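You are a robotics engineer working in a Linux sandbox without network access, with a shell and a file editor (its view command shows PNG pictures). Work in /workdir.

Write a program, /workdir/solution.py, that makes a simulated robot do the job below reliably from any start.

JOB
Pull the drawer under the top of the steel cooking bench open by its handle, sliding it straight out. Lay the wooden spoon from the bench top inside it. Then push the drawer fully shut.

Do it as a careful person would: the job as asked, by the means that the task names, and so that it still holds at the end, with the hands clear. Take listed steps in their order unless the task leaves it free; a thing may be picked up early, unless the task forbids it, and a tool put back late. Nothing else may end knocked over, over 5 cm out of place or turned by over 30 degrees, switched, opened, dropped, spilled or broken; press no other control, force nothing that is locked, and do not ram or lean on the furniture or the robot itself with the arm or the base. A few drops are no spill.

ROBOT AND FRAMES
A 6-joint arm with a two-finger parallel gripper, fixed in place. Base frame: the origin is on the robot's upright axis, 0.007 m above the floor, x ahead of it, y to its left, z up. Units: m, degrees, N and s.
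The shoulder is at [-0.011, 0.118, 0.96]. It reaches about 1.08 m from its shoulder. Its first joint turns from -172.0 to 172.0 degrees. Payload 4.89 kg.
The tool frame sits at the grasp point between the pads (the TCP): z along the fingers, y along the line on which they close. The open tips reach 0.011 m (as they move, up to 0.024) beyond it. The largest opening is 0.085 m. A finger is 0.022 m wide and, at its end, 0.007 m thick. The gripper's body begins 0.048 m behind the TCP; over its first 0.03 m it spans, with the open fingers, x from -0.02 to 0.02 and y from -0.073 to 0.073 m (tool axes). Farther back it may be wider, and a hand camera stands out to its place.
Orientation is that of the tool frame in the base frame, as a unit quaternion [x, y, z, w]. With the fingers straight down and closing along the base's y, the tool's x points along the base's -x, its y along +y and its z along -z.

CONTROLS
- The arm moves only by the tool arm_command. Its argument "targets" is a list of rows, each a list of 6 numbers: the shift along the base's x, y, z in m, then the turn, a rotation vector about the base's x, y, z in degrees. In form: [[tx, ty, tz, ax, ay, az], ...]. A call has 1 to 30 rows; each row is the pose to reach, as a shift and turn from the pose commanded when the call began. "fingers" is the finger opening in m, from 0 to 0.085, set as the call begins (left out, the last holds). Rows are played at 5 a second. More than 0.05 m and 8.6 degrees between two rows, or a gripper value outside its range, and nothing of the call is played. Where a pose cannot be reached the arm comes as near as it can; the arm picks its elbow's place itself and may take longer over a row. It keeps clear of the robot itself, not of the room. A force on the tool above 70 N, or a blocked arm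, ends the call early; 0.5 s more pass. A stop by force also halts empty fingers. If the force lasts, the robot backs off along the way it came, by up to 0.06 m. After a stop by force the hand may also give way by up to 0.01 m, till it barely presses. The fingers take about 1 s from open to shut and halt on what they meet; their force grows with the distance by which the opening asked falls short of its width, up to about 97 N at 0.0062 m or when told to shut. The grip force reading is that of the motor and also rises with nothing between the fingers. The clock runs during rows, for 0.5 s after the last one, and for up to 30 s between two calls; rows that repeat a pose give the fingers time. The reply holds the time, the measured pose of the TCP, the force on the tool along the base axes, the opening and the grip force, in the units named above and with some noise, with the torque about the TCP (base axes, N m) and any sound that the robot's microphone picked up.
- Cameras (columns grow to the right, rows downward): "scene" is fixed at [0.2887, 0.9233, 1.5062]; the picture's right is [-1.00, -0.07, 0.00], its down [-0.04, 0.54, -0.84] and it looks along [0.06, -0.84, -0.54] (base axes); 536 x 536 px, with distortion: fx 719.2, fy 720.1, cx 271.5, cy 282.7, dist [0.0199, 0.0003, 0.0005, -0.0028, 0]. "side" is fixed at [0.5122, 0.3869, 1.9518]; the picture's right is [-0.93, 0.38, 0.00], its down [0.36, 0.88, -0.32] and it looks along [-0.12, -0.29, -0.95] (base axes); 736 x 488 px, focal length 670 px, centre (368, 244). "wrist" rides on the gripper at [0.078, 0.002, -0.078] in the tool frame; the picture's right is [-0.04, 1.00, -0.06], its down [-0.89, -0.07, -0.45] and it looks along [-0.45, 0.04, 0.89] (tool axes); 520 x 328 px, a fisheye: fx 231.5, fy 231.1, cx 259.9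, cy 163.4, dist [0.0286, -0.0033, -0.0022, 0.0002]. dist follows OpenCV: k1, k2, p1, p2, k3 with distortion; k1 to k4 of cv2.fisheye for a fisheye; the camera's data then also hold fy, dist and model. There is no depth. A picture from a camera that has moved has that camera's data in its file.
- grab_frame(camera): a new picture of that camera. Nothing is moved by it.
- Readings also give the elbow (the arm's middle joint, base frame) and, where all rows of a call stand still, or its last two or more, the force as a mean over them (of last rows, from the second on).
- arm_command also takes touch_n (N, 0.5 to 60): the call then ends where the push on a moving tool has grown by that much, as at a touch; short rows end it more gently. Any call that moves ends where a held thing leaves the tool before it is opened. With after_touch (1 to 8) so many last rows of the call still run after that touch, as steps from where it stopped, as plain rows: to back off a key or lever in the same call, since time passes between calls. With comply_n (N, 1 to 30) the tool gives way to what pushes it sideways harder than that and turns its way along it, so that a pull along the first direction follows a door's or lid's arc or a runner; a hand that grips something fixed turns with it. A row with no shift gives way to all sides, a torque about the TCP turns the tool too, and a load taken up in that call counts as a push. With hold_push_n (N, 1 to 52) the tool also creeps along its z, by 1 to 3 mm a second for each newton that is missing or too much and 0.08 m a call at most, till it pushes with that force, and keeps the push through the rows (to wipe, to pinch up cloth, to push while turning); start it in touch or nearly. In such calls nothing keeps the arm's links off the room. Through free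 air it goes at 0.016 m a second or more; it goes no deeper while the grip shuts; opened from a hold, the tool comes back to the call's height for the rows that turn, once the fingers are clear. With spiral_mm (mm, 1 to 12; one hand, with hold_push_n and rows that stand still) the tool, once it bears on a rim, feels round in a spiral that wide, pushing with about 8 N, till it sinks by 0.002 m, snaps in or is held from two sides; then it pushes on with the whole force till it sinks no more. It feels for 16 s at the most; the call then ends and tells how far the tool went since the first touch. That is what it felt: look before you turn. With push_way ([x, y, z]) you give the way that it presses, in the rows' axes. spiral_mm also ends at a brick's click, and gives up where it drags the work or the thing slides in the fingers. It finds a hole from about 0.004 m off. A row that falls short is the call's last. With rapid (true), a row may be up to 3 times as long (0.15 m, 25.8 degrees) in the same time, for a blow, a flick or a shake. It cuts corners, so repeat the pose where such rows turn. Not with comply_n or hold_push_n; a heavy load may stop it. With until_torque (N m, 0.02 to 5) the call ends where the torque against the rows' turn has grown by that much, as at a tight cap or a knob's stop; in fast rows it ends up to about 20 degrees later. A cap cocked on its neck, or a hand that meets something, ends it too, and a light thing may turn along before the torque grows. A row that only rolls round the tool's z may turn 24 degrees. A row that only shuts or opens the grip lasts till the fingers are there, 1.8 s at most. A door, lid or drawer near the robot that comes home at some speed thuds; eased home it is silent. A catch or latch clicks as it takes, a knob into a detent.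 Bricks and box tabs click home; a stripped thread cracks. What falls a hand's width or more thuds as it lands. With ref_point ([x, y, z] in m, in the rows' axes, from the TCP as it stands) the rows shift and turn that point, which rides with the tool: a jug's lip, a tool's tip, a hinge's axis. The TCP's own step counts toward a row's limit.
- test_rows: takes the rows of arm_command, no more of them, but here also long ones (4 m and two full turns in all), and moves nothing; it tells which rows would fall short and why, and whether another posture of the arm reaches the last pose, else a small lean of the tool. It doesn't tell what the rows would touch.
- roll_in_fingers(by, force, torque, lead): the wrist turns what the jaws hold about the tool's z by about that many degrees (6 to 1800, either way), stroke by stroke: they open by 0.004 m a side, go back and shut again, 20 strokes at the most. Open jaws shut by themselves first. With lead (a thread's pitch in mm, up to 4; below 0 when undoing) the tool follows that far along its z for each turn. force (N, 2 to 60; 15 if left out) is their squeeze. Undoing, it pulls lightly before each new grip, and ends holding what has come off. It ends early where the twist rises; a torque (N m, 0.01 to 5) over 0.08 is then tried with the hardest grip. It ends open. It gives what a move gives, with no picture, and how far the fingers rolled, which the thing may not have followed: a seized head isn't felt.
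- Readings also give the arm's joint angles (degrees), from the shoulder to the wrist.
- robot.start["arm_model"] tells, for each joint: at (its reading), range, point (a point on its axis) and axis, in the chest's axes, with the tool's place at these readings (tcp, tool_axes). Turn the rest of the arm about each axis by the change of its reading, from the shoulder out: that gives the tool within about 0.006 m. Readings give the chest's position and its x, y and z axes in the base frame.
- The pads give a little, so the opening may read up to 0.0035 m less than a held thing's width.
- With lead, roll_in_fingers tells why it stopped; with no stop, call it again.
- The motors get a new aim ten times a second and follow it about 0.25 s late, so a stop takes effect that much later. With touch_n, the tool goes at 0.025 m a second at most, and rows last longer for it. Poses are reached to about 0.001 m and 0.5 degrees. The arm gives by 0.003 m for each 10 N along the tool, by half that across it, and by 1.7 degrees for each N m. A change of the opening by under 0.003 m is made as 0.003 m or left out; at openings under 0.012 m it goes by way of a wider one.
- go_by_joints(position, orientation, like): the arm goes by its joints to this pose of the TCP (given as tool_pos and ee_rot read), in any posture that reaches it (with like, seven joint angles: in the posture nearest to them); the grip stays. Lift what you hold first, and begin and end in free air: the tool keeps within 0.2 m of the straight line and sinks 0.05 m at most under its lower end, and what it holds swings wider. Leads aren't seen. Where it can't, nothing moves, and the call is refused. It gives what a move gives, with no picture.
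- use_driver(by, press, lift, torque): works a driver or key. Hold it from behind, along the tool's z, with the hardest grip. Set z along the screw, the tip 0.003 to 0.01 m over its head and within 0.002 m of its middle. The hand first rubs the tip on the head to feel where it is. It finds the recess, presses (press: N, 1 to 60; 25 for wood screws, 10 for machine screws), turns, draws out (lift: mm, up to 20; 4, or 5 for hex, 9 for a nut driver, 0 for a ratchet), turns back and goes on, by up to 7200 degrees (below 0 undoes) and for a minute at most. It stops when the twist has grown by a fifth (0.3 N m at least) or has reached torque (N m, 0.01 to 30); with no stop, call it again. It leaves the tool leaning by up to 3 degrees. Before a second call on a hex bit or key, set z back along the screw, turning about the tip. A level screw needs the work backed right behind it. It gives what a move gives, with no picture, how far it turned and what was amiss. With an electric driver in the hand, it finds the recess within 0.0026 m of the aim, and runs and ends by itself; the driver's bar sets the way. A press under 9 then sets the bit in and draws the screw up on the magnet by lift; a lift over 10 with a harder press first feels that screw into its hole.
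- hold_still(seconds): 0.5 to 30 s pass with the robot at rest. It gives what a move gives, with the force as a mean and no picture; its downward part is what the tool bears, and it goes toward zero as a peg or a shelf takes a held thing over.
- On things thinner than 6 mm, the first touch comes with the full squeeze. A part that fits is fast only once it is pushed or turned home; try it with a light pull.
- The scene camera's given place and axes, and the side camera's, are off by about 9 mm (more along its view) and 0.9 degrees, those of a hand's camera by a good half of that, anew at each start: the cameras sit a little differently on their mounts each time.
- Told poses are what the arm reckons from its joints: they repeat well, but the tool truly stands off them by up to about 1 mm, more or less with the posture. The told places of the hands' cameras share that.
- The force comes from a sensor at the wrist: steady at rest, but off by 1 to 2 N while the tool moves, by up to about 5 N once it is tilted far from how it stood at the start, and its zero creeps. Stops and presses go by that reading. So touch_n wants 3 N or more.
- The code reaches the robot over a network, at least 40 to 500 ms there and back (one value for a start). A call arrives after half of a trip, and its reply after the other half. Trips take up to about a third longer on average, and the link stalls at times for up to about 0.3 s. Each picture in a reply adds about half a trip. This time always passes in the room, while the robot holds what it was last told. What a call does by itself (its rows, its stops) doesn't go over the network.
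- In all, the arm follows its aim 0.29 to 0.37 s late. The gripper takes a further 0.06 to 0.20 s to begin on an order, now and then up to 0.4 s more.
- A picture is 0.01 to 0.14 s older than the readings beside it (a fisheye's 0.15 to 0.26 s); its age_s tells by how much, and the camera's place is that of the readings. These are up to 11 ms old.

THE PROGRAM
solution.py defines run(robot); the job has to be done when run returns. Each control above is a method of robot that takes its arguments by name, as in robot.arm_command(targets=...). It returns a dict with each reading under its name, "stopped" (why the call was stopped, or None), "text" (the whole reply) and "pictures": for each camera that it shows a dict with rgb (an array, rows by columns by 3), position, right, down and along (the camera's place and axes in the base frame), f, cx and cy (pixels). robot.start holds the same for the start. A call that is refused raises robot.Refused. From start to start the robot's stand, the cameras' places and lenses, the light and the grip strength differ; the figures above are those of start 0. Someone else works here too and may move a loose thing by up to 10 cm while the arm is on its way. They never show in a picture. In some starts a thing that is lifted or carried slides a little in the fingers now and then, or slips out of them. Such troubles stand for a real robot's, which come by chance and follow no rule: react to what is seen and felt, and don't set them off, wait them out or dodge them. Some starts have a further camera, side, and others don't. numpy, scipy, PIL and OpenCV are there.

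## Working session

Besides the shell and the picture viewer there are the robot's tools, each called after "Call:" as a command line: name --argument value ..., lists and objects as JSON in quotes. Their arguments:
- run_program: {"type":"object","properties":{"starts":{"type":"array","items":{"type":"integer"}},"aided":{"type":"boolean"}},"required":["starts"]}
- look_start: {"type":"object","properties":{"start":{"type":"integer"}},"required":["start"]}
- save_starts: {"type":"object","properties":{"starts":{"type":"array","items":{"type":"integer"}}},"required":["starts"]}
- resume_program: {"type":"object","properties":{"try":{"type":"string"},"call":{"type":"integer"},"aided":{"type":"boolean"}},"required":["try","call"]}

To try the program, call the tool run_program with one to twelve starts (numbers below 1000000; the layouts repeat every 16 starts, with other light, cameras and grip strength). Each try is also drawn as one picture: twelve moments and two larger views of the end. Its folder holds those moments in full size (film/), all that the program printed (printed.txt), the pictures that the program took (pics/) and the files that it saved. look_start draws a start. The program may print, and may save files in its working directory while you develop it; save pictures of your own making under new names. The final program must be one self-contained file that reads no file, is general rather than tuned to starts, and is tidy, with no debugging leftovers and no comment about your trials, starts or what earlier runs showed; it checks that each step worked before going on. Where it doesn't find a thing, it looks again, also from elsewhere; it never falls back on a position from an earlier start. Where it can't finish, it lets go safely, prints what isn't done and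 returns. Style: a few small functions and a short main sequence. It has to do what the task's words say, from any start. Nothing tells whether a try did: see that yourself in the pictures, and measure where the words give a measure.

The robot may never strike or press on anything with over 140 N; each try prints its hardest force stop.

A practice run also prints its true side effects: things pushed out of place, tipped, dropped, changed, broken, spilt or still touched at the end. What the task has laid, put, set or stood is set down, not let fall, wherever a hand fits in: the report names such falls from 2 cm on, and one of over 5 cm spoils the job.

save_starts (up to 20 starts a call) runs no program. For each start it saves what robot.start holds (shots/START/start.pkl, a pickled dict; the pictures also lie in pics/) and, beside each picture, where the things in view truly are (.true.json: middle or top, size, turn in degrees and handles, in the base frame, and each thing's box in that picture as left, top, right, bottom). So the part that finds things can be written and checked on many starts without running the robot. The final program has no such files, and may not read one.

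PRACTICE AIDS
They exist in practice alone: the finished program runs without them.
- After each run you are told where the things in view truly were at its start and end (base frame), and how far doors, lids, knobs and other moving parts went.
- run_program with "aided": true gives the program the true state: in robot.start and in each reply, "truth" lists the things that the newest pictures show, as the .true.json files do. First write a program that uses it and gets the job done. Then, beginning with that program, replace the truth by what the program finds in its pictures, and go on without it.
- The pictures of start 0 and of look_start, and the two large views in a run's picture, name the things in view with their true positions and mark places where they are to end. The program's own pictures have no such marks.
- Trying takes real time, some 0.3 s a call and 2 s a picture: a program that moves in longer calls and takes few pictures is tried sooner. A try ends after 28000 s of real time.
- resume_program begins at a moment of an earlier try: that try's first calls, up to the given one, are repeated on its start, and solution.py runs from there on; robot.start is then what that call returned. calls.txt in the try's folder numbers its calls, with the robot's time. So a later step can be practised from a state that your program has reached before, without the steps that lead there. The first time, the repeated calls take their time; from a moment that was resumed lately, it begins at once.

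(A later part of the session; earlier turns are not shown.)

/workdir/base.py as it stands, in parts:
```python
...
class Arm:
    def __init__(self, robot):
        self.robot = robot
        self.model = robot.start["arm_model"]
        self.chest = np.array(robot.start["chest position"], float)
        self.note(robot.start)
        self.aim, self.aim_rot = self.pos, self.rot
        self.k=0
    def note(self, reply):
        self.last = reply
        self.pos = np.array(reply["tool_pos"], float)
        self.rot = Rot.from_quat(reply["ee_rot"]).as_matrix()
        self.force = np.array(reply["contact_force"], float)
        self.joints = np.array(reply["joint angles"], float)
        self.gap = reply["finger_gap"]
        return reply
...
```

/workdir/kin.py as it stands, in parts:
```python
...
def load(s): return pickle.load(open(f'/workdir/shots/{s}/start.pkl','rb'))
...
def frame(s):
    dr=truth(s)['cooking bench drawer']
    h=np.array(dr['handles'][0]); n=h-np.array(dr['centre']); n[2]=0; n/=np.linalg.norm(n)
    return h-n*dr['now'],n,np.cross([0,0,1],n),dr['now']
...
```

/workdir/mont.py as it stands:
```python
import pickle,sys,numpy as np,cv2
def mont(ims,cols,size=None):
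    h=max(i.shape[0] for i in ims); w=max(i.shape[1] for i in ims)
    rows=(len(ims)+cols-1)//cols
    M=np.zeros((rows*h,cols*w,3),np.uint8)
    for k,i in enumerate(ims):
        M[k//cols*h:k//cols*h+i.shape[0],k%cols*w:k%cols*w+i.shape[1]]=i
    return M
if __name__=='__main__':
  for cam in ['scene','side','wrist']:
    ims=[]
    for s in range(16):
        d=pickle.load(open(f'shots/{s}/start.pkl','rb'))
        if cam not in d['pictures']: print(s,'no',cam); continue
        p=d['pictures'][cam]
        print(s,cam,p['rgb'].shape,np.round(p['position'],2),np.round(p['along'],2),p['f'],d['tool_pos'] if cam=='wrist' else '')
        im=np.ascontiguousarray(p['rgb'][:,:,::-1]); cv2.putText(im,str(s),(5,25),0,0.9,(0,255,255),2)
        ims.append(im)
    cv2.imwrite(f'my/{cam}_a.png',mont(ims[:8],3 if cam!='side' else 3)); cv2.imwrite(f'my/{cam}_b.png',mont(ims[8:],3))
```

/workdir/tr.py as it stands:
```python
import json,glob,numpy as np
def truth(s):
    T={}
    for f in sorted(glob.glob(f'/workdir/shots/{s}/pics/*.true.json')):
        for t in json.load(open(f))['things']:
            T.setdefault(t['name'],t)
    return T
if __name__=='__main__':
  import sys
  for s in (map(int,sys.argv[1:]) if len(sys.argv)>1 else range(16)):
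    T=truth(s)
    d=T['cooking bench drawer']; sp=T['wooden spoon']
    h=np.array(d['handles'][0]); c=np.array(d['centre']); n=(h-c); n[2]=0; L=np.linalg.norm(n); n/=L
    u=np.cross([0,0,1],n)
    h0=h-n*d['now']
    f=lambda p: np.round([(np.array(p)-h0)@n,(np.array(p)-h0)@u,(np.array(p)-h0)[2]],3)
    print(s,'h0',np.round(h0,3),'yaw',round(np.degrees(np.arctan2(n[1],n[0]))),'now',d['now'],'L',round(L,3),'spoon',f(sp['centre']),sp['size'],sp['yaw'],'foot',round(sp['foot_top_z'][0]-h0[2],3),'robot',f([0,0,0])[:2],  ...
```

View /workdir/runs/003_start0/film.png

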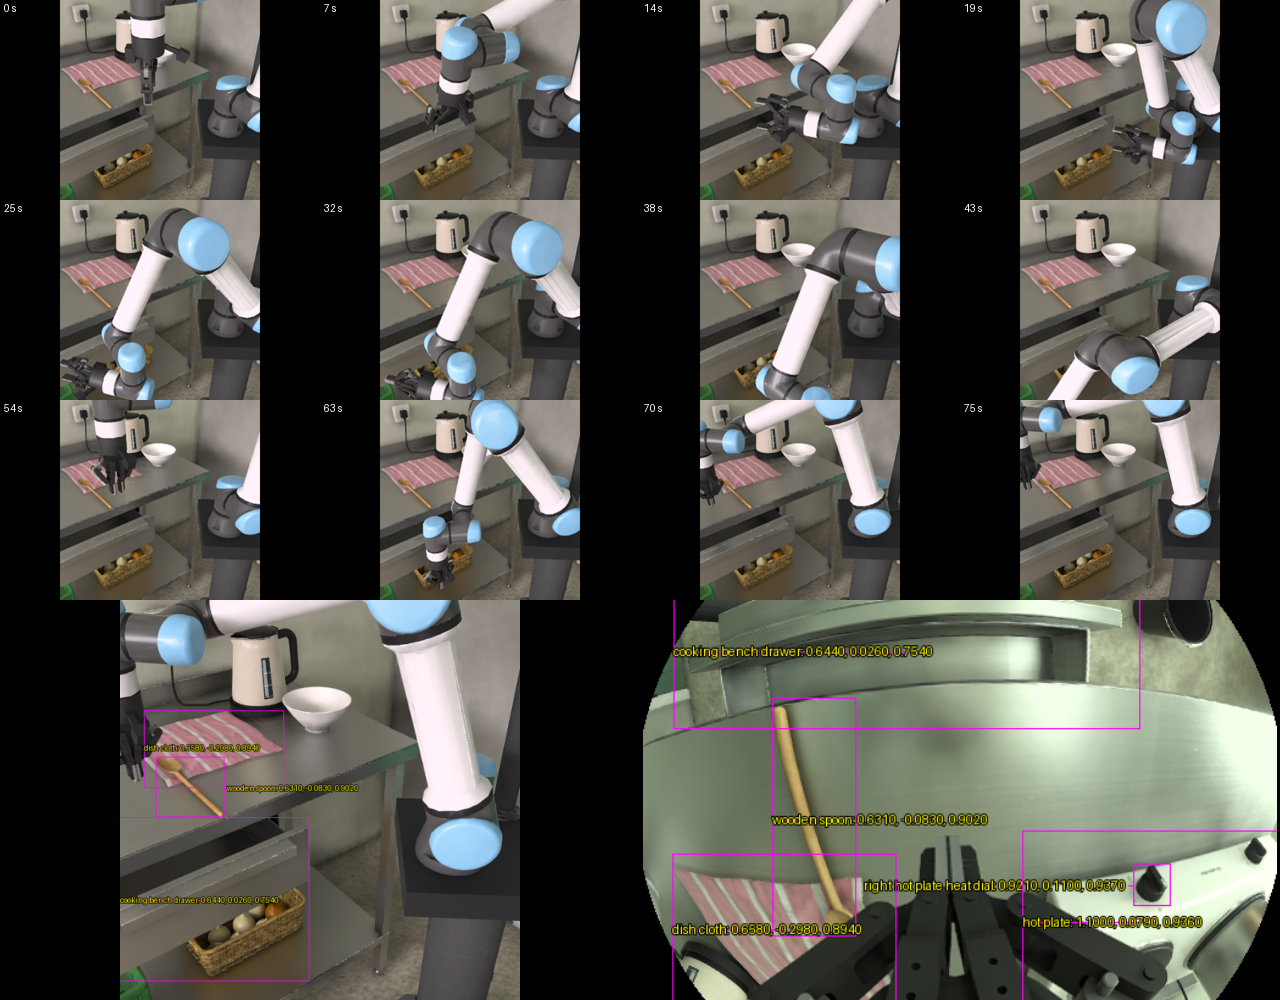

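```bash
cd /workdir; python3 -c "
import pickle,cv2,numpy as np
from mont import mont
ims=[pickle.load(open(f'runs/003_start{s}/v{k}.pkl','rb'))['rgb'][:,:,::-1] for s,k in [(0,0),(0,1),(0,2),(1,0),(1,1),(1,2),(0,3),(1,3),(1,4),(1,6),(1,7),(1,9)]]
cv2.imwrite('my/z.png',mont(ims,3))
"
```

```text
(no output)
```

View /workdir/my/z.png

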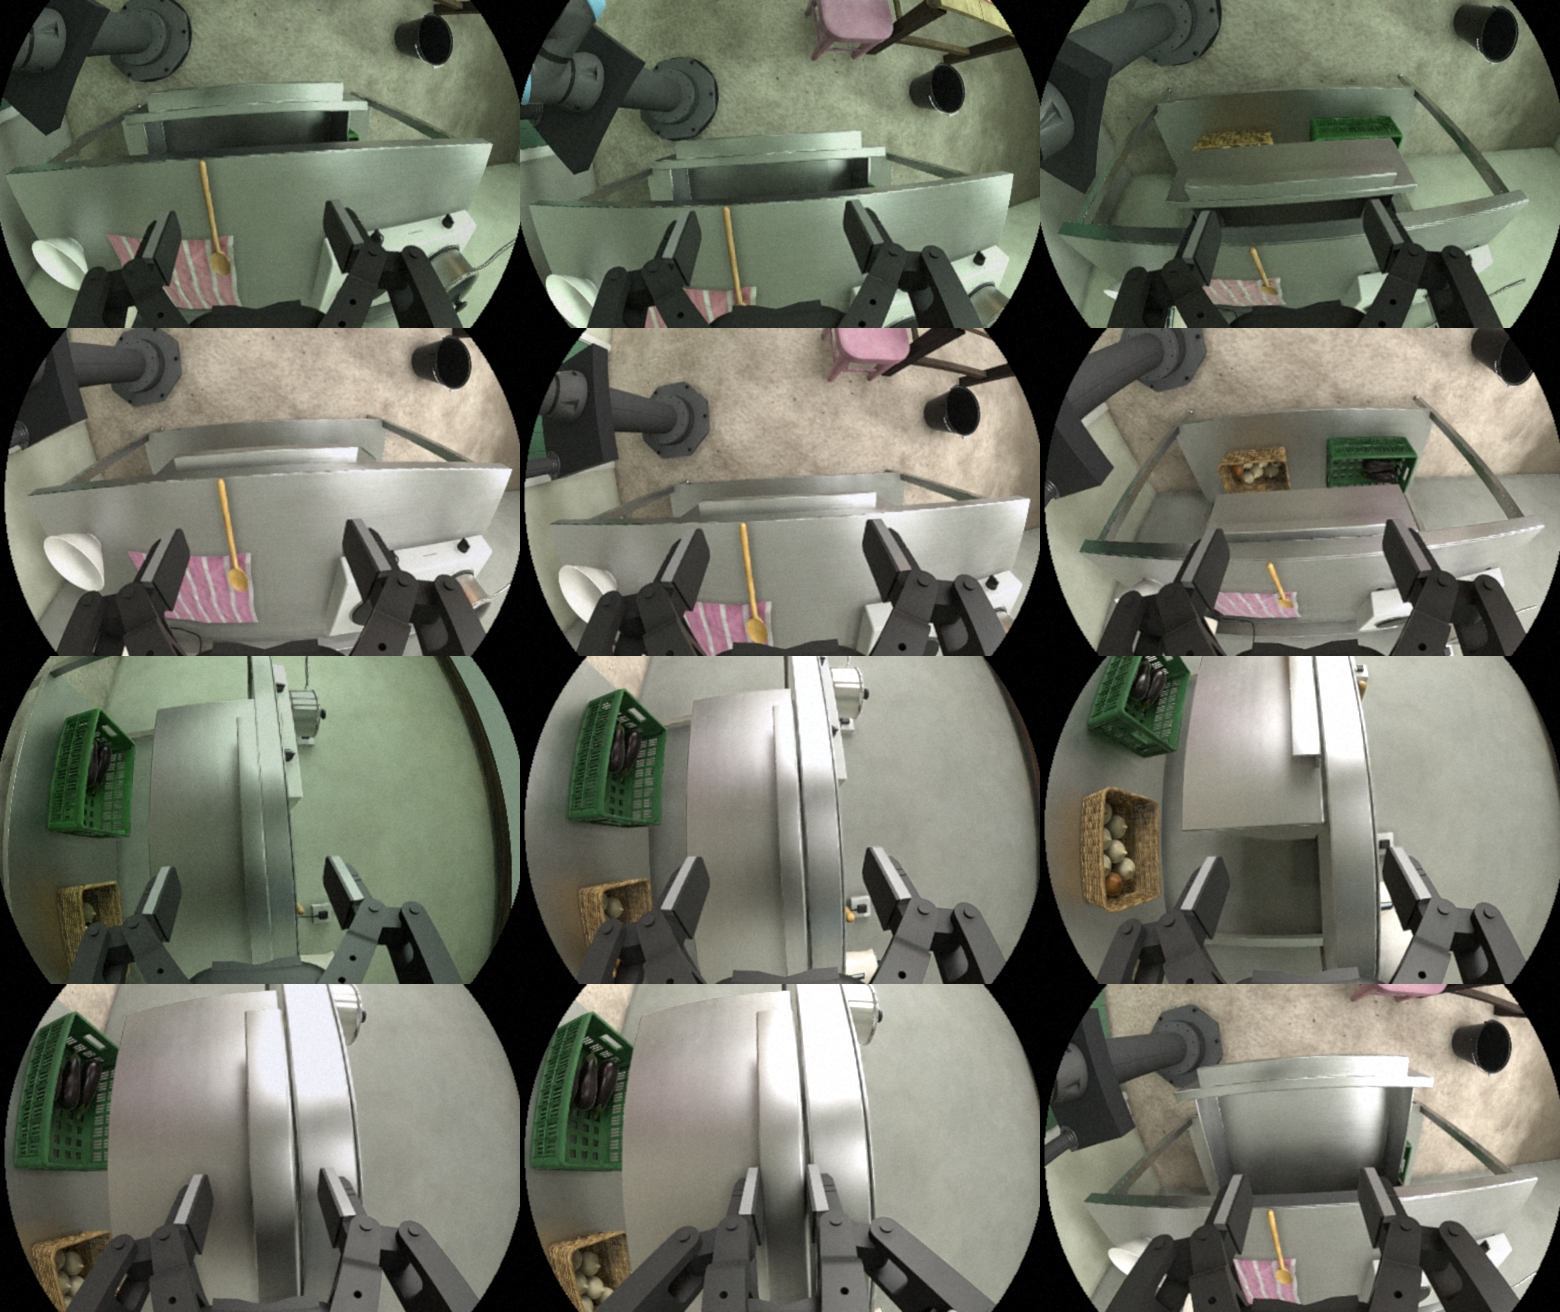

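```bash
cd /workdir; cat > cam.py <<'E'
import numpy as np, cv2
def project(pic, pts):
    d = np.asarray(pts, float) - pic["position"]
    x, y, z = d @ pic["right"], d @ pic["down"], d @ pic["along"]
    k = list(pic.get("dist", [])) + [0.0] * 5
    if pic.get("model") == "fisheye":
        r = np.hypot(x, y) + 1e-12
        t = np.arctan2(r, z)
        s = t * (1 + t**2 * (k[0] + t**2 * (k[1] + t**2 * (k[2] + t**2 * k[3])))) / r
        x, y = x * s, y * s
    else:
        z = np.maximum(z, 1e-3)
        x, y = x / z, y / z
        r2 = x * x + y * y
        s = 1 + r2 * (k[0] + r2 * (k[1] + r2 * k[4]))
        x, y = (x * s + 2 * k[2] * x * y + k[3] * (r2 + 2 * x * x), y * s + k[2] * (r2 + 2 * y * y) + 2 * k[3] * x * y)
    return np.stack([pic["cx"] + pic["f"] * x, pic["cy"] + pic.get("fy", pic["f"]) * y], -1)
def sample(pic,pts):
    px=project(pic,pts).astype(np.float32)
    return cv2.remap(pic['rgb'],px[...,0],px[...,1],cv2.INTER_CUBIC)
E
cat > t1.py <<'E'
from cam import *; from kin import *; from mont import mont
ims=[]
def grid(im,xs,ys):
    im=np.ascontiguousarray(im[:,:,::-1])
    for i,x in enumerate(xs):
        if abs(x/0.02-round(x/0.02))<1e-3: cv2.line(im,(i,0),(i,6),(0,255,255)); (round(x/0.02)%5==0) and cv2.putText(im,f'{x:.1f}',(i-10,18),0,0.35,(0,255,255))
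    for i,x in enumerate(ys):
        if abs(x/0.02-round(x/0.02))<1e-3: im[i,::4]=(0,255,255); cv2.putText(im,f'{x:.2f}',(8,i+3),0,0.35,(0,0,255))
    return im
for s,k,z in [(0,1,0.0166),(1,1,0.0166),(1,0,0.0166),(1,9,0.0166),(1,1,0.065),(0,1,0.065)]:
    h0,n,u,now=frame(s); p=pickle.load(open(f'runs/003_start{s}/v{k}.pkl','rb'))
    if k==9: now=0.2429
    if z>0.05: now=0
    us=np.arange(-0.32,0.32,0.0008); ns=np.arange(-0.1,0.06,0.0008)
    P=h0+(ns[:,None,None]+now)*n+us[None,:,None]*u+np.array([0,0,z])
    ims.append(grid(sample(p,P),us,ns)); print(np.c_[n,u,[0,0,1]].T@(p['position']-h0))
A=mont(ims,2)
ims=[]
for s,ax in [(0,0),(1,0),(14,0),(7,1),(8,1)]:
    d=load(s); p=d['pictures']['scene']; xs=np.arange(-0.128,0.128,0.0008); zs=np.arange(0.28,-0.04,-0.0008)
    P=np.array(d['tool_pos'])+xs[None,:,None]*np.array([[-1,0,0],[0,1,0]][ax])+zs[:,None,None]*np.array([0,0,1])
    ims.append(grid(sample(p,P),xs,zs))
cv2.imwrite('my/z.png',np.vstack([A,mont(ims,5)[:,:A.shape[1]]]))
E
python3 t1.py
```

```text
[ 1.02050946e-01 -4.08805690e-04  4.28400000e-01]
[ 0.10770003 -0.00325003  0.4295    ]
[ 0.1331136  -0.00322779  0.4086    ]
[ 0.28325783 -0.00281585  0.3788    ]
[ 0.10770003 -0.00325003  0.4295    ]
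[ 1.02050946e-01 -4.08805690e-04  4.28400000e-01]
```

View /workdir/my/z.png

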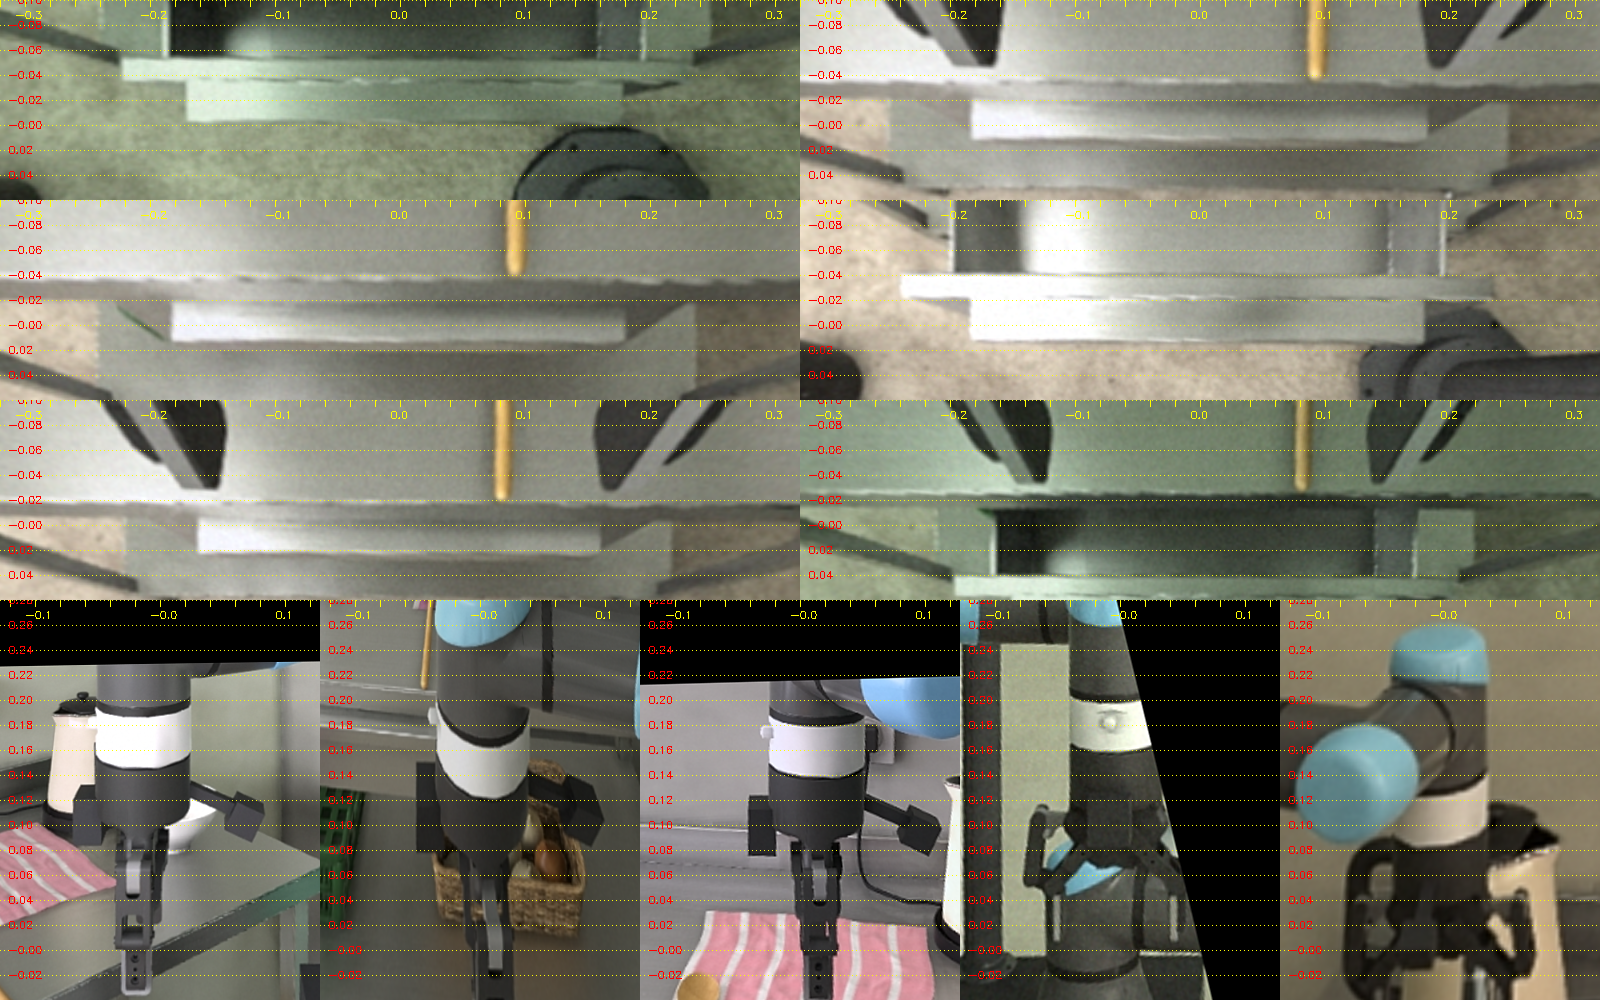

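```bash
cd /workdir; cat > vis.py <<'E'
import numpy as np, cv2
from scipy import ndimage
from cam import project
UP=np.array([0,0,1.0])
def heading(a): return np.array([np.cos(a),np.sin(a),0.0])
def plane(centre,ahead,half,cell):
    """rows run along ahead, columns to its left"""
    a=np.arange(-round(half[0]/cell),round(half[0]/cell)+1)*cell
    b=np.arange(-round(half[1]/cell),round(half[1]/cell)+1)*cell
    return centre+a[:,None,None]*ahead+b[None,:,None]*np.cross(UP,ahead)
def rectify(pic,image,pts):
    px=project(pic,pts).astype(np.float32)
    return cv2.remap(image.astype(np.float32),px[...,0],px[...,1],cv2.INTER_LINEAR)
def woodiness(pic):
    rgb=cv2.GaussianBlur(pic['rgb'].astype(np.float32),(0,0),0.7)
    r,g,b=np.log(rgb+12).transpose(2,0,1)
    lit=rgb.mean(2)>60
    yellow,red=g-b,r-b
    yellow=yellow-np.median(yellow[lit]); red=red-np.median(red[lit])
    return np.clip((np.minimum(yellow,0.6*red)-0.05)/0.2,0,1)
def spoon_shape(angle,cell,margin=0.0):
    p=plane(np.zeros(3),heading(0),(0.18,0.18),cell)
    s,t=p@heading(angle),p@heading(angle+np.pi/2)
    stem=np.hypot(s-np.clip(s,-0.144,0.1),t)-0.0065
    bowl=(np.hypot((s-0.112)/0.038,t/0.024)-1)*0.024
    return np.clip((margin-np.minimum(stem,bowl))/cell+0.5,0,1).astype(np.float32)
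def match(pic,centre,half,cell,angles):
    pts=plane(centre,heading(0),(half,half),cell)
    w=rectify(pic,woodiness(pic),pts)
    best=(-1,None,None)
    for a in angles:
        body,zone=spoon_shape(a,cell),spoon_shape(a,cell,0.02)
        k=body-zone*body.sum()/zone.sum()
        f=lambda im,k: cv2.filter2D(im,-1,k,borderType=cv2.BORDER_CONSTANT)
        var=f(w*w,zone)-f(w,zone)**2/zone.sum()
        sc=f(w,k)/np.sqrt((var+0.01*zone.sum())*(k*k).sum())
        i=np.unravel_index(sc.argmax(),sc.shape)
        if sc[i]>best[0]: best=(float(sc[i]),pts[i],a)
    return best
E
cat > t2.py <<'E'
from vis import *; from kin import *; import os,time
np.set_printoptions(suppress=True,precision=3)
for s in sorted(map(int,os.listdir('shots'))):
    d=load(s); sp=truth(s)['wooden spoon']; out=f'{s:3d}'
    for c,p in d['pictures'].items():
        t=time.time()
        sc,pos,a=match(p,np.array([0.2,0,0.91]),1.0,0.006,np.radians(np.arange(0,360,5)))
        e=np.linalg.norm((pos-sp['centre'])[:2]); da=(np.degrees(a)-sp['yaw']+180)%360-180
        out+=f' | {c} {sc:.2f} e={e:.3f} da={da:4.0f} {"BAD" if e>0.1 else "   "}'
    print(out,round(time.time()-t,1))
E
python3 t2.py
```

```text
  0 | scene 0.86 e=0.019 da=  -1     | wrist 0.88 e=0.029 da=  -1     | side 0.90 e=0.013 da=  -1     1.5
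  1 | scene 0.88 e=0.023 da=   1     | wrist 0.59 e=0.009 da=-179     | side 0.92 e=0.021 da=   1     1.5
  2 | scene 0.85 e=0.030 da=  -1     | wrist 0.67 e=0.012 da=  -1     | side 0.89 e=0.007 da=  -1     1.5
  3 | scene 0.82 e=0.131 da=   2 BAD | wrist 0.87 e=0.016 da=   2     | side 0.77 e=0.007 da=   2     1.5
  4 | scene 0.86 e=0.006 da=   0     | wrist 0.71 e=0.024 da=   0     | side 0.88 e=0.002 da=   0     1.4
  5 | scene 0.82 e=0.006 da=  -3     | wrist 0.76 e=0.012 da=   2     | side 0.80 e=0.017 da=  -3     1.3
  6 | scene 0.91 e=0.011 da=  -1     | wrist 0.88 e=0.006 da=  -1     | side 0.91 e=0.005 da=  -1     1.4
  7 | scene 0.75 e=0.021 da=   0     | wrist 0.88 e=0.005 da=   0     | side 0.94 e=0.012 da=   0     1.4
  8 | scene 0.75 e=0.061 da=  -2     | wrist 0.80 e=0.017 da=  -2     | side 0.82 e=0.013 da=  -2     1.4
  9 | scene 0.86 e=0.072 da=   1     | wrist 0.89 e=0.017 da=   1     | side 0.85 e=0.010 da=   1     1.4
 10 | scene 0.78 e=0.026 da=   1     | wrist 0.82 e=0.005 da=   1     | side 0.73 e=0.008 da=   1     1.4
 11 | scene 0.89 e=0.010 da=   1     | wrist 0.92 e=0.015 da=   1     | side 0.88 e=0.008 da=   1     1.4
 12 | scene 0.90 e=0.062 da=  -2     | wrist 0.48 e=0.971 da=-132 BAD | side 0.86 e=0.008 da=  -2     1.4
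 13 | scene 0.88 e=0.051 da=  -2     | wrist 0.70 e=0.016 da=   3     | side 0.77 e=0.020 da=   3     1.4
 14 | scene 0.81 e=0.021 da=   1     | wrist 0.85 e=0.020 da=   1     | side 0.85 e=0.009 da=   1     1.5
 15 | scene 0.89 e=0.021 da=  -2     | wrist 0.86 e=0.008 da=  -2     | side 0.84 e=0.011 da=  -2     1.4
 16 | scene 0.92 e=0.019 da=  -1     | wrist 0.85 e=0.012 da=  -1     | side 0.91 e=0.011 da=  -1     1.4
 17 | scene 0.80 e=0.019 da=   1     | wrist 0.84 e=0.008 da=   1     | side 0.87 e=0.013 da=   1     1.4
 18 | scene 0.91 e=0.020 da=  -1     | wrist 0.66 e=0.043 da=  -1     | side 0.91 e=0.012 da=  -1     1.4
 19 | scene 0.80 e=0.019 da=  -3     | wrist 0.80 e=0.002 da=   2     | side 0.81 e=0.013 da=   2     1.4
 20 | scene 0.72 e=0.016 da=   0     | wrist 0.92 e=0.028 da=   0     | side 0.95 e=0.012 da=   0     1.4
 21 | scene 0.85 e=0.034 da=  -3     | wrist 0.90 e=0.017 da=   2     | side 0.83 e=0.007 da=  -3     1.4
 22 | scene 0.89 e=0.008 da=  -1     | wrist 0.76 e=0.008 da=   4     | side 0.89 e=0.006 da=  -1     1.4
 23 | scene 0.85 e=0.014 da=   0     | wrist 0.50 e=0.887 da=   0 BAD | side 0.91 e=0.009 da=   0     1.4
 24 | scene 0.92 e=0.021 da=  -2     | wrist 0.82 e=0.012 da=  -2     | side 0.91 e=0.012 da=  -2     1.4
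 25 | scene 0.87 e=0.037 da=   1     | wrist 0.87 e=0.012 da=   1     | side 0.81 e=0.009 da=   1     1.4
 26 | scene 0.86 e=0.001 da=   1     | wrist 0.78 e=0.001 da=   1     | side 0.86 e=0.005 da=   1     1.4
 27 | scene 0.80 e=0.078 da=   1     | wrist 0.81 e=0.009 da=   6     | side 0.82 e=0.004 da=   1     1.4
 28 | scene 0.87 e=0.034 da=  -2     | wrist 0.65 e=0.939 da= 178 BAD | side 0.83 e=0.016 da=  -2     1.5
 29 | scene 0.85 e=0.009 da=  -2     | wrist 0.60 e=0.946 da= 178 BAD | side 0.86 e=0.010 da=  -2     1.4
 30 | scene 0.91 e=0.021 da=   1     | wrist 0.80 e=0.022 da=   1     | side 0.87 e=0.005 da=   1     1.5
 31 | scene 0.92 e=0.017 da=  -2     | wrist 0.80 e=0.008 da=   3     | side 0.85 e=0.009 da=  -2     1.5
 32 | scene 0.89 e=0.036 da=  -1     | wrist 0.83 e=0.023 da=  -1     | side 0.93 e=0.008 da=  -1     1.5
 39 | scene 0.70 e=0.046 da=   0     | wrist 0.88 e=0.016 da=   0     | side 0.91 e=0.004 da=   0     1.5
 40 | scene 0.75 e=0.025 da=  -2     | wrist 0.79 e=0.007 da=  -2     | side 0.88 e=0.018 da=  -2     1.5
 55 | scene 0.90 e=0.016 da=   0     | wrist 0.55 e=0.954 da= -80 BAD | side 0.90 e=0.004 da=   0     1.5
```

```bash
cd /workdir; cat > p_head.py <<'E'
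"""Open the drawer under the bench top, lay the wooden spoon in it and push it shut."""
import cv2
import numpy as np
from scipy import ndimage
from scipy.optimize import least_squares
from scipy.spatial.transform import Rotation

UP = np.array([0.0, 0.0, 1.0])

# The hand (m): how far the shut tips reach beyond the TCP, and half a finger's width.
TIP, HALF_FINGER = 0.0245, 0.011
# Shape of the drawer (m). Drops are measured down from the bench top.
HANDLE_HALF, HANDLE_DEPTH, HANDLE_HEIGHT, HANDLE_DROP = 0.178, 0.033, 0.024, 0.048
FRONT_HALF, FRONT_THICK, FRONT_DROP = 0.232, 0.018, 0.043
INSIDE_HALF, FLOOR_DROP = 0.19, 0.18
SHUT_LIP = 0.024        # a shut drawer's handle stands out this far from the bench's edge
WIDE_OPEN, OPEN_ENOUGH = 0.38, 0.25
WORKTOP_GUESS = 0.9     # only aims the first look; the height is then measured


class Failed(Exception):
    """A step did not work, and the job cannot go on."""


def heading(angle):
    return np.array([np.cos(angle), np.sin(angle), 0.0])


def bearing(vector):
    return np.arctan2(vector[1], vector[0])


def tool_axes(fingers, camera_side):
    """Tool orientation from its z (along the fingers) and its x (toward the hand camera)."""
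    return np.column_stack([camera_side, np.cross(fingers, camera_side), fingers])


def offset(pose, origin):
    """The row (shift, turn in degrees) that leads from one (position, axes) to another."""
    turn = Rotation.from_matrix(pose[1] @ origin[1].T).as_rotvec(degrees=True)
    return np.r_[pose[0] - origin[0], turn]


class Bench:
    """Frame on the top's front edge, over the drawer's middle; out is the way the drawer opens."""

    def __init__(self, origin, angle, lip=SHUT_LIP):
        self.origin, self.angle = origin, angle
        self.out, self.side = heading(angle), heading(angle + np.pi / 2)
        self.lip = lip      # how far out the handle's lip stands

    def at(self, out, side, up):
        return self.origin + out * self.out + side * self.side + up * UP

    def local(self, point):
        return np.array([self.out, self.side, UP]) @ (point - self.origin)


E
cat > p_arm.py <<'E'
# ---------------------------------------------------------------- the arm

class Arm:
    """Moves to poses in the base frame and keeps the latest readings."""

    def __init__(self, robot):
        self.robot = robot
        self.model = robot.start["arm_model"]
        self.chest = np.array(robot.start["chest position"], float)
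        self.note(robot.start)

    def note(self, reply):
        self.pos = np.array(reply["tool_pos"], float)
        self.axes = Rotation.from_quat(reply["ee_rot"]).as_matrix()
        self.joints = np.array(reply["joint angles"], float)
        self.force = np.array(reply["contact_force"], float)
        self.gap = reply["finger_gap"]
        self.stopped = reply["stopped"]

    def look(self, camera="wrist"):
        return self.robot.grab_frame(camera=camera)["pictures"][camera]

    def forward(self, joints):
        """The tool's (position, axes) at these joint angles."""
        model, turned, shift = self.model, np.eye(3), self.chest
        for angle, at, point, axis in zip(joints, model["at"], model["point"], model["axis"]):
            turn = Rotation.from_rotvec((angle - at) * np.array(axis), degrees=True).as_matrix()
            shift = shift + turned @ (point - turn @ point)
            turned = turned @ turn
        return shift + turned @ model["tcp"], turned @ np.transpose(model["tool_axes"])

    def inverse(self, pos, axes):
        """Joint angles for a pose, or None. A level hand hangs under the wrist."""
        level = abs(axes[2, 2]) < 0.5
        seed = [np.degrees(bearing(pos - 0.25 * axes[:, 2])) - 15, 20, 0, 100]
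        seed += [30, -90, 90 * axes[2, 1] * -1] if level else [120, 90, 0]

        def miss(joints):
            row = offset(self.forward(joints), (pos, axes))
            return np.r_[300 * row[:3], row[3:], joints[2]]
        fit = least_squares(miss, seed, method="lm", xtol=1e-4, max_nfev=300)
        fit.x[5:] = (fit.x[5:] + 180) % 360 - 180
        low, high = np.transpose(self.model["range"])
        inside = np.all((fit.x > low - 0.1) & (fit.x < high + 0.1))
        return fit.x if inside and fit.cost < 0.1 else None

    def play(self, rows, **options):
        """Play rows that count from the present pose. False if the arm was stopped."""
        done = np.zeros(6)
        for first in range(0, len(rows), 30):
            part = np.array(rows[first:first + 30])
            turns = Rotation.from_rotvec(part[:, 3:], degrees=True)
            turns = turns * Rotation.from_rotvec(-done[3:], degrees=True)
            targets = np.c_[part[:, :3] - done[:3], turns.as_rotvec(degrees=True)]
            self.note(self.robot.arm_command(targets=targets.tolist(), **options))
            if self.stopped:
                return False
            done = part[-1]
        return True

    def line(self, pos, axes=None, speed=0.15, **options):
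        """Go straight toward a pose (speed in m/s). False if the arm was stopped."""
        whole = offset((pos, self.axes if axes is None else axes), (self.pos, self.axes))
        count = 1 + int(max(np.linalg.norm(whole[:3]) * 5 / speed, np.linalg.norm(whole[3:]) / 7))
        return self.play([whole * (i + 1) / count for i in range(count)], **options)

    def move(self, pos, axes=None, speed=0.15, **options):
        """Go straight to a pose through free air."""
        if not self.line(pos, axes, speed, **options) or np.linalg.norm(self.pos - pos) > 0.015:
            raise Failed(f"the arm did not reach its place ({self.stopped})")

    def swing(self, pos, camera_side):
        """Go, fingers down, round the robot's axis to a place in free air and come to rest."""
        axes = tool_axes(-UP, camera_side)
        goal = self.inverse(pos, axes)
        if goal is None:
            raise Failed("a place is out of the arm's reach")
        count = 2 + int(np.abs(goal - self.joints)[[0, 1, 3, 6]] @ [0.4, 0.3, 0.2, 0.13])
        here = self.forward(self.joints)
        path = np.linspace(self.joints, goal, count)[1:]
        if not self.play([offset(self.forward(joints), here) for joints in path]):
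            raise Failed(f"the arm was stopped on its way ({self.stopped})")
        self.move(pos, axes)

    def change_posture(self, pos, axes):
        """Turn the wrist over, between the upright and the level hand."""
        joints = self.inverse(pos, axes)
        if joints is None:
            raise Failed("a place is out of the arm's reach")
        self.note(self.robot.go_by_joints(
            position=pos.tolist(), orientation=Rotation.from_matrix(axes).as_quat().tolist(),
            like=joints.tolist()))
        if self.stopped or np.abs(self.joints - joints).max() > 15:
            raise Failed(f"the wrist did not turn over ({self.stopped})")

    def feel(self, pos, force=4.0, speed=0.012):
        """Creep toward a place. True if something was touched on the way."""
        return not self.line(pos, speed=speed, touch_n=force)

    def fingers(self, opening, **options):
        self.play([np.zeros(6)] * 5, fingers=opening, **options)


E
cat > p_pull.py <<'E'
# ---------------------------------------------------------------- opening the drawer

def level_hand(bench, slant):
    """Level hand that points at the drawer, slanted sideways, with its camera on the free side."""
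    fingers = -heading(bench.angle + slant)
    return tool_axes(fingers, heading(bench.angle + slant - np.copysign(np.pi / 2, slant)))


def plan_pull(arm, bench):
    """Choose (side, slant, last lip place) for the longest pull with an easy wrist.

    A wrist that is folded too far brings the fingers against the forearm.
    """
    def easy(lip, side, slant):
        joints = arm.inverse(bench.at(lip, side, -HANDLE_DROP), level_hand(bench, slant))
        return joints is not None and -146 < joints[5] < -25 and 25 < joints[3] < 150

    toward = np.copysign(1.0, bench.local(np.zeros(3))[1])
    stations = np.r_[bench.lip, SHUT_LIP + np.linspace(OPEN_ENOUGH, WIDE_OPEN, 10)]
    best = (0.0, 0.0, 0.0)
    for shift, degrees in [(0, 25), (0, 35), (0.06, 40), (0.1, 45), (0.13, 50), (-0.1, 35)]:
        side, slant = -toward * shift, toward * np.radians(degrees)
        for lip in stations:
            if not easy(lip, side, slant):
                break
            if lip > best[2]:
                best = (side, slant, lip)
        else:
            break
    if best[2] < stations[1]:
        raise Failed("the arm cannot follow the handle from where it stands")
    return best


def grip_handle(arm, bench, side, slant):
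    """Feel for the handle's lip, then pinch the handle from above and below."""
    height = -HANDLE_DROP - HANDLE_HEIGHT / 2
    lead = TIP * np.cos(slant) + HALF_FINGER * abs(np.sin(slant))
    arm.move(bench.at(bench.lip + lead + 0.03, side, height), level_hand(bench, slant), 0.1)
    arm.fingers(0.0)
    if not arm.feel(bench.at(SHUT_LIP + lead - 0.03, side, height)):
        raise Failed("no handle was felt")
    bench.lip = bench.local(arm.pos)[0] - lead
    arm.move(arm.pos + 0.008 * bench.out)
    arm.fingers(HANDLE_HEIGHT + 0.02)
    if arm.feel(bench.at(bench.lip + lead - 0.021, side, height)):
        arm.move(arm.pos + 0.003 * bench.out)
    arm.fingers(0.0)
    return abs(arm.gap - HANDLE_HEIGHT) < 0.007


E
cat > dev1.py <<'E'
import pickle,time
np.set_printoptions(suppress=True,linewidth=200,precision=4)
def run(robot):
    arm=Arm(robot); rng=np.random.default_rng(int(abs(arm.pos[0])*1e4))
    T={t['name']:t for t in robot.start['truth']}
    dr=T['cooking bench drawer']; h=np.array(dr['handles'][0]); n=h-np.array(dr['centre']); n[2]=0; n/=np.linalg.norm(n)
    h0=h-n*dr['now']; b=Bench(h0-0.014*n+0.0645*UP,bearing(n),SHUT_LIP+dr['now'])
    sp=np.array(T['wooden spoon']['centre'])
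    log=open('log.txt','w'); old=arm.note
    def note(r):
        old(r); extra=[l for l in r['text'].split('\n') if not l.startswith(('time_s','tool_pos','ee_rot','contact_f','wrist_t','finger_gap','gripper_f','joint','elbow','chest'))]
        print(r['time_s'],b.local(arm.pos),'F',np.round(b.local(arm.force+b.origin),1),'T',r['wrist_torque'],'gap',arm.gap,r['gripper_force'],np.round(arm.joints),extra,file=log,flush=True)
    arm.note=note
    V={'b':(b.origin,b.angle,b.lip),'sp':sp,'scene':robot.start['pictures']['scene']}
    c=sp+np.r_[rng.normal(0,0.03,2),0]; back=-heading(bearing(c))
    arm.move(np.r_[arm.pos[:2],1.25],fingers=0.085)
    arm.swing(np.r_[(c+0.1*back)[:2],1.22],back); V['v0']=arm.look()
    o=heading(b.angle+rng.normal(0,0.02))
    arm.swing(b.at(0.07,0.08+rng.normal(0,0.06),0.27),o); V['v1']=arm.look()
    arm.swing(b.at(0.18,0.0,0.25),o); V['v2']=arm.look()
    arm.swing(b.at(b.lip-0.04,0.13,0.15),o); V['v3']=arm.look()
    arm.swing(b.at(b.lip-0.04,-0.13,0.15),o); V['v4']=arm.look()
    pickle.dump(V,open('views.pkl','wb'))
    arm.move(b.at(-0.04,-0.1,TIP+0.03),tool_axes(-UP,b.out),fingers=0.0)
    arm.feel(b.at(-0.04,-0.1,TIP-0.03)); print('top',b.local(arm.pos)[2]-TIP)
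    arm.move(b.at(0.0,-0.1,TIP+0.03)); arm.move(b.at(0.03,-0.1,TIP+0.03)); arm.move(b.at(0.03,-0.1,TIP-0.015))
    arm.feel(b.at(-0.01,-0.1,TIP-0.015)); print('edge',b.local(arm.pos)[0]-HALF_FINGER)
    arm.move(arm.pos+0.01*b.out)
    t=time.process_time(); side,slant,far=plan_pull(arm,b); print('plan',side,np.degrees(slant),far,time.process_time()-t)
    arm.move(b.at(0.05,-0.1,0.15))
    arm.swing(b.at(b.lip+0.1,side,0.15),b.out)
    arm.change_posture(b.at(b.lip+0.1,side,0.15),level_hand(b,slant))
    arm.move(b.at(b.lip+0.08,side,-0.06)); l0=b.lip
    print('grip',grip_handle(arm,b,side,slant),b.lip-l0,arm.gap,b.local(arm.pos))
    arm.line(arm.pos+0.05*b.out,speed=0.03,comply_n=6); print('pull',b.local(arm.pos),b.local(arm.force+b.origin),arm.stopped)
    arm.line(arm.pos+(far-b.lip-0.05)*b.out,speed=0.07,comply_n=6); print('pull',b.local(arm.pos),b.local(arm.force+b.origin),arm.gap,arm.joints,arm.stopped)
    b.lip=far
    arm.fingers(0.04)
    arm.move(arm.pos+0.032*b.out)
    arm.move(arm.pos+0.2*UP)
    arm.move(b.at(0.15,side,0.15),level_hand(b,slant))
    arm.change_posture(b.at(0.15,side,0.15),tool_axes(-UP,b.out))
    arm.fingers(0.085)
    arm.swing(b.at(b.lip-0.1,0.0,0.3),b.out); V['open']=arm.look()
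    g=sp+0.04*b.out; g[2]=b.origin[2]
    arm.swing(g+0.22*UP+0.04*b.out,b.out); V['s0']=arm.look()
    arm.move(g+0.1*UP); V['s1']=arm.look()
    arm.move(g+0.05*UP,fingers=0.045)
    arm.feel(g+(TIP+0.003)*UP); V['s2']=arm.look()
    arm.fingers(0.0); print('spoon',arm.gap)
    arm.line(arm.pos+0.04*UP,speed=0.05); V['s3']=arm.look()
    d=heading(b.angle+np.radians(52)); mid=(b.lip-0.052)/2
    p=b.at(mid,0,TIP+0.04)+0.04*d
    arm.line(p,tool_axes(-UP,d),speed=0.1); print('carry',arm.gap,arm.stopped)
    arm.line(p-0.18*UP,speed=0.06); V['s4']=arm.look()
    arm.feel(p-0.25*UP); print('floor',b.local(arm.pos)[2]-TIP,arm.gap,arm.stopped)
    arm.fingers(0.035)
    arm.move(p+0.1*UP); arm.fingers(0.085); V['in']=arm.look()
    ax=tool_axes(-UP*np.cos(0.3)-b.out*np.sin(0.3),b.out*np.cos(0.3)-UP*np.sin(0.3))
    arm.move(b.at(b.lip+0.05,0,0.1),ax,fingers=0.0)
    arm.move(b.at(b.lip+0.05,0,-0.042))
    arm.feel(b.at(b.lip-0.03,0,-0.042)); print('lip',b.local(arm.pos)[0])
    arm.line(b.at(0.08,0,-0.042),speed=0.06)
    arm.feel(b.at(0.0,0,-0.042),force=25); print('shut',b.local(arm.pos),b.local(arm.force+b.origin))
    arm.move(arm.pos+0.04*b.out); arm.move(b.at(0.05,0,0.15),tool_axes(-UP,b.out),fingers=0.085); V['shut']=arm.look()
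    pickle.dump(V,open('views.pkl','wb'))
E
cat p_head.py p_arm.py p_pull.py dev1.py > solution.py
cat > t3.py <<'E'
import solution as S, numpy as np, time
from kin import load,frame
class R: pass
for s in range(16):
    r=R(); r.start=load(s); a=S.Arm(r); h0,n,u,now=frame(s)
    b=S.Bench(h0-0.014*n+0.0645*S.UP,S.bearing(n),0.024+now); t=time.time()
    side,sl,far=S.plan_pull(a,b)
    print(s,side,round(np.degrees(sl)),round(far-0.024,3),np.round(a.inverse(b.at(b.lip,side,-0.06),S.level_hand(b,sl))),np.round(a.inverse(b.at(far,side,-0.06),S.level_hand(b,sl))),round(time.time()-t,2))
E
python3 t3.py
```

```text
0 -0.13 50 0.337 [  20.   36.    0.  125.   71. -109.  -90.] [  55.   41.    0.  113.   64. -144.  -90.] 0.18
1 -0.13 50 0.38 [ -35.   46.    0.   96.   52. -101.  -90.] [   4.   48.    0.   91.   50. -140.  -90.] 0.25
2 -0.06 40 0.38 [ -29.   49.    0.   89.   49. -116.  -90.] [  -1.   51.    0.   87.   47. -144.  -90.] 0.16
3 -0.1 45 0.38 [-49.  41.   0. 113.  64. -92. -90.] [  -1.   40.    0.  116.   65. -140.  -90.] 0.23
4 -0.13 50 0.38 [-39.  39.   0. 113.  62. -95. -90.] [   8.   41.    0.  107.   59. -142.  -90.] 0.22
5 -0.1 45 0.38 [  16.   48.    0.   94.   52. -109.  -90.] [  49.   50.    0.   90.   50. -141.  -90.] 0.21
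6 -0.1 45 0.38 [  19.   50.    0.   90.   50. -113.  -90.] [  48.   52.    0.   83.   46. -143.  -90.] 0.19
7 -0.0 25 0.38 [-37.  43.   0. 106.  59. -78. -90.] [ -14.   30.    0.  148.   88. -100.  -90.] 0.09
8 -0.1 45 0.38 [  63.   46.    0.   95.   51. -102.  -90.] [ 102.   46.    0.   95.   51. -141.  -90.] 0.21
9 -0.1 45 0.38 [  10.   43.    0.  104.   58. -101.  -90.] [  48.   44.    0.  104.   57. -140.  -90.] 0.22
10 -0.1 45 0.38 [-83.  39.   0. 115.  64. -93. -90.] [ -34.   39.    0.  116.   64. -142.  -90.] 0.23
11 -0.1 45 0.38 [ -30.   48.    0.   94.   52. -111.  -90.] [  -1.   50.    0.   91.   51. -139.  -90.] 0.22
12 -0.13 50 0.366 [  25.   43.    0.  103.   57. -113.  -90.] [  57.   49.    0.   90.   49. -145.  -90.] 0.19
13 -0.06 40 0.38 [   6.   49.    0.   91.   50. -103.  -90.] [  44.   47.    0.   97.   54. -141.  -90.] 0.17
14 -0.1 45 0.38 [ -30.   48.    0.   93.   52. -112.  -90.] [   1.   51.    0.   87.   48. -143.  -90.] 0.2
15 -0.06 40 0.38 [-35.  36.   0. 119.  65. -98. -90.] [  10.   36.    0.  121.   66. -143.  -90.] 0.2
```

Call:
run_program --starts '[0,4,7]' --aided true

```text
start 0: the program ran to its end; ended at 185 s after 74 calls; force stops 0; side effects: none; picture: runs/004_start0/film.png
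truly, at the start (base frame, m): cooking bench drawer middle [0.644, 0.026, 0.754], slid to 0.086 (shut 0.0, open 0.495); wooden spoon middle [0.631, -0.083, 0.902], turned -49.0 degrees
truly, at the end (base frame, m): cooking bench drawer middle [0.7, -0.04, 0.754], slid to -0.0 (shut 0.0, open 0.495); wooden spoon middle [0.71, -0.052, 0.72], turned 2.0 degrees; right hot plate heat dial middle [0.921, 0.11, 0.937], turned to 210.0 degrees (shut 210.0, open 0.0); dish cloth middle [0.665, -0.257, 0.894], its own corners [[0.674, -0.036, 0.894], [0.452, -0.241, 0.896], [0.654, -0.468, 0.894], [0.876, -0.262, 0.894]], 100% lying open
truly, parts that move: cooking bench drawer slides from 0 (shut) to 495 (open) mm: 86 at the start, -0 to 340.3 on the way, -0 at the end; right hot plate heat dial turns from 210 (shut) to 0 (open) degrees: 210 at the start, 210 to 210 on the way, 210 at the end; left hot plate heat dial turns from 210 (shut) to 0 (open) degrees: 210 at the start, 210 to 210 on the way, 210 at the end
top 0.0007999999999999882
edge -0.011887708388620346
plan -0.13 50.0 0.3606666666666667 0.15131157
grip True -0.009121597021425731 0.0239 [ 0.1042 -0.1305 -0.0605]
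pull [ 0.1529 -0.1309 -0.0604] [0.7149 1.8945 0.    ] None
pull [ 0.3625 -0.131  -0.0605] [-1.4303 -1.804   2.7   ] 0.0239 [  55.7   41.     0.   112.    62.8 -145.8  -90.2] None
spoon 0.0121
carry 0.0121 None
floor -0.17709999999999995 0.0121 stopped in row 18: the force on the tool changed by as much as was asked; the commanded pose now lies on the row's line, as far along as the tool got
lip 0.3740280963962293
shut [ 0.0336  0.0003 -0.0414] [ 1.9903 -1.0625 -0.7   ]

start 4: the program ran to its end; ended at 164 s after 74 calls; force stops 0; side effects: dish cloth was pushed out of place; picture: runs/004_start4/film.png
truly, at the start (base frame, m): cooking bench drawer middle [0.522, -0.535, 0.766], slid to 0.0 (shut 0.0, open 0.495); wooden spoon middle [0.442, -0.516, 0.914], turned -95.0 degrees; noodle bowl middle [0.039, -0.553, 0.951], turned -107.0 degrees; kettle switch middle [0.001, -0.685, 0.944], turned to 0.0 degrees (shut 0.0, open 14.0); dish cloth middle [0.308, -0.687, 0.907], its own corners [[0.478, -0.545, 0.907], [0.178, -0.518, 0.908], [0.145, -0.82, 0.907], [0.446, -0.846, 0.907]], 100% lying open; kettle lid middle [0.045, -0.786, 1.121], turned to -0.0 degrees (shut 0.0, open 82.0); kettle middle [0.017, -0.783, 1.02], turned 175.0 degrees; kettle base middle [0.048, -0.786, 0.917], turned 175.0 degrees
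truly, at the end (base frame, m): cooking bench drawer middle [0.522, -0.535, 0.766], slid to 0.0 (shut 0.0, open 0.495); wooden spoon middle [0.517, -0.574, 0.738], turned -42.0 degrees
truly, parts that move: cooking bench drawer slides from 0 (shut) to 495 (open) mm: 0 at the start, 0 to 389.1 on the way, 0 at the end; kettle switch turns from 0 (shut) to 14 (open) degrees: 0 at the start, 0 to 0 on the way, 0 at the end; kettle lid turns from 0 (shut) to 82 (open) degrees: -0 at the start, -0 to -0 on the way, -0 at the end; right hot plate heat dial turns from 210 (shut) to 0 (open) degrees: 210 at the start, 210 to 210 on the way, 210 at the end; left hot plate heat dial turns from 210 (shut) to 0 (open) degrees: 210 at the start, 210 to 210 on the way, 210 at the end
top -0.00010000000000002368
edge -0.012606786145008413
plan -0.13 50.0 0.404 0.20284387900000006
grip True -0.00932126216438453 0.0241 [ 0.0181 -0.13   -0.0614]
pull [ 0.0676 -0.1305 -0.0613] [0.0393 3.5126 1.3   ] None
pull [ 0.4072 -0.132  -0.0612] [-0.7373 -3.5646  2.    ] 0.0241 [   8.6   41.9    0.   106.1   57.6 -143.6  -90. ] None
spoon 0.0119
carry 0.0119 None
floor -0.17609999999999995 0.0119 stopped in row 18: the force on the tool changed by as much as was asked; the commanded pose now lies on the row's line, as far along as the tool got
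lip 0.37459728167278666
shut [ 0.0334 -0.0001 -0.0414] [ 0.7681  0.4583 -1.3   ]

start 7: the program crashed; ended at 2 s after 1 calls; force stops 0; side effects: none; picture: runs/004_start7/film.png
truly, at the start (base frame, m): cooking bench drawer middle [0.883, -0.44, 0.758], slid to 0.0394 (shut 0.0, open 0.495); wooden spoon middle [0.839, -0.512, 0.906], turned -50.0 degrees
truly, at the end (base frame, m): cooking bench drawer middle [0.883, -0.44, 0.758], slid to 0.0394 (shut 0.0, open 0.495); wooden spoon middle [0.839, -0.512, 0.906], turned -50.0 degrees
truly, parts that move: cooking bench drawer slides from 0 (shut) to 495 (open) mm: 39.4 at the start, 39.4 to 39.4 on the way, 39.4 at the end
Traceback (most recent call last):
  File "solution.py", line 229, in run
    arm.swing(np.r_[(c+0.1*back)[:2],1.22],back); V['v0']=arm.look()
    ~~~~~~~~~^^^^^^^^^^^^^^^^^^^^^^^^^^^^^^^^^^^
  File "solution.py", line 135, in swing
    raise Failed("a place is out of the arm's reach")
<run_path>.Failed: a place is out of the arm's reach
```

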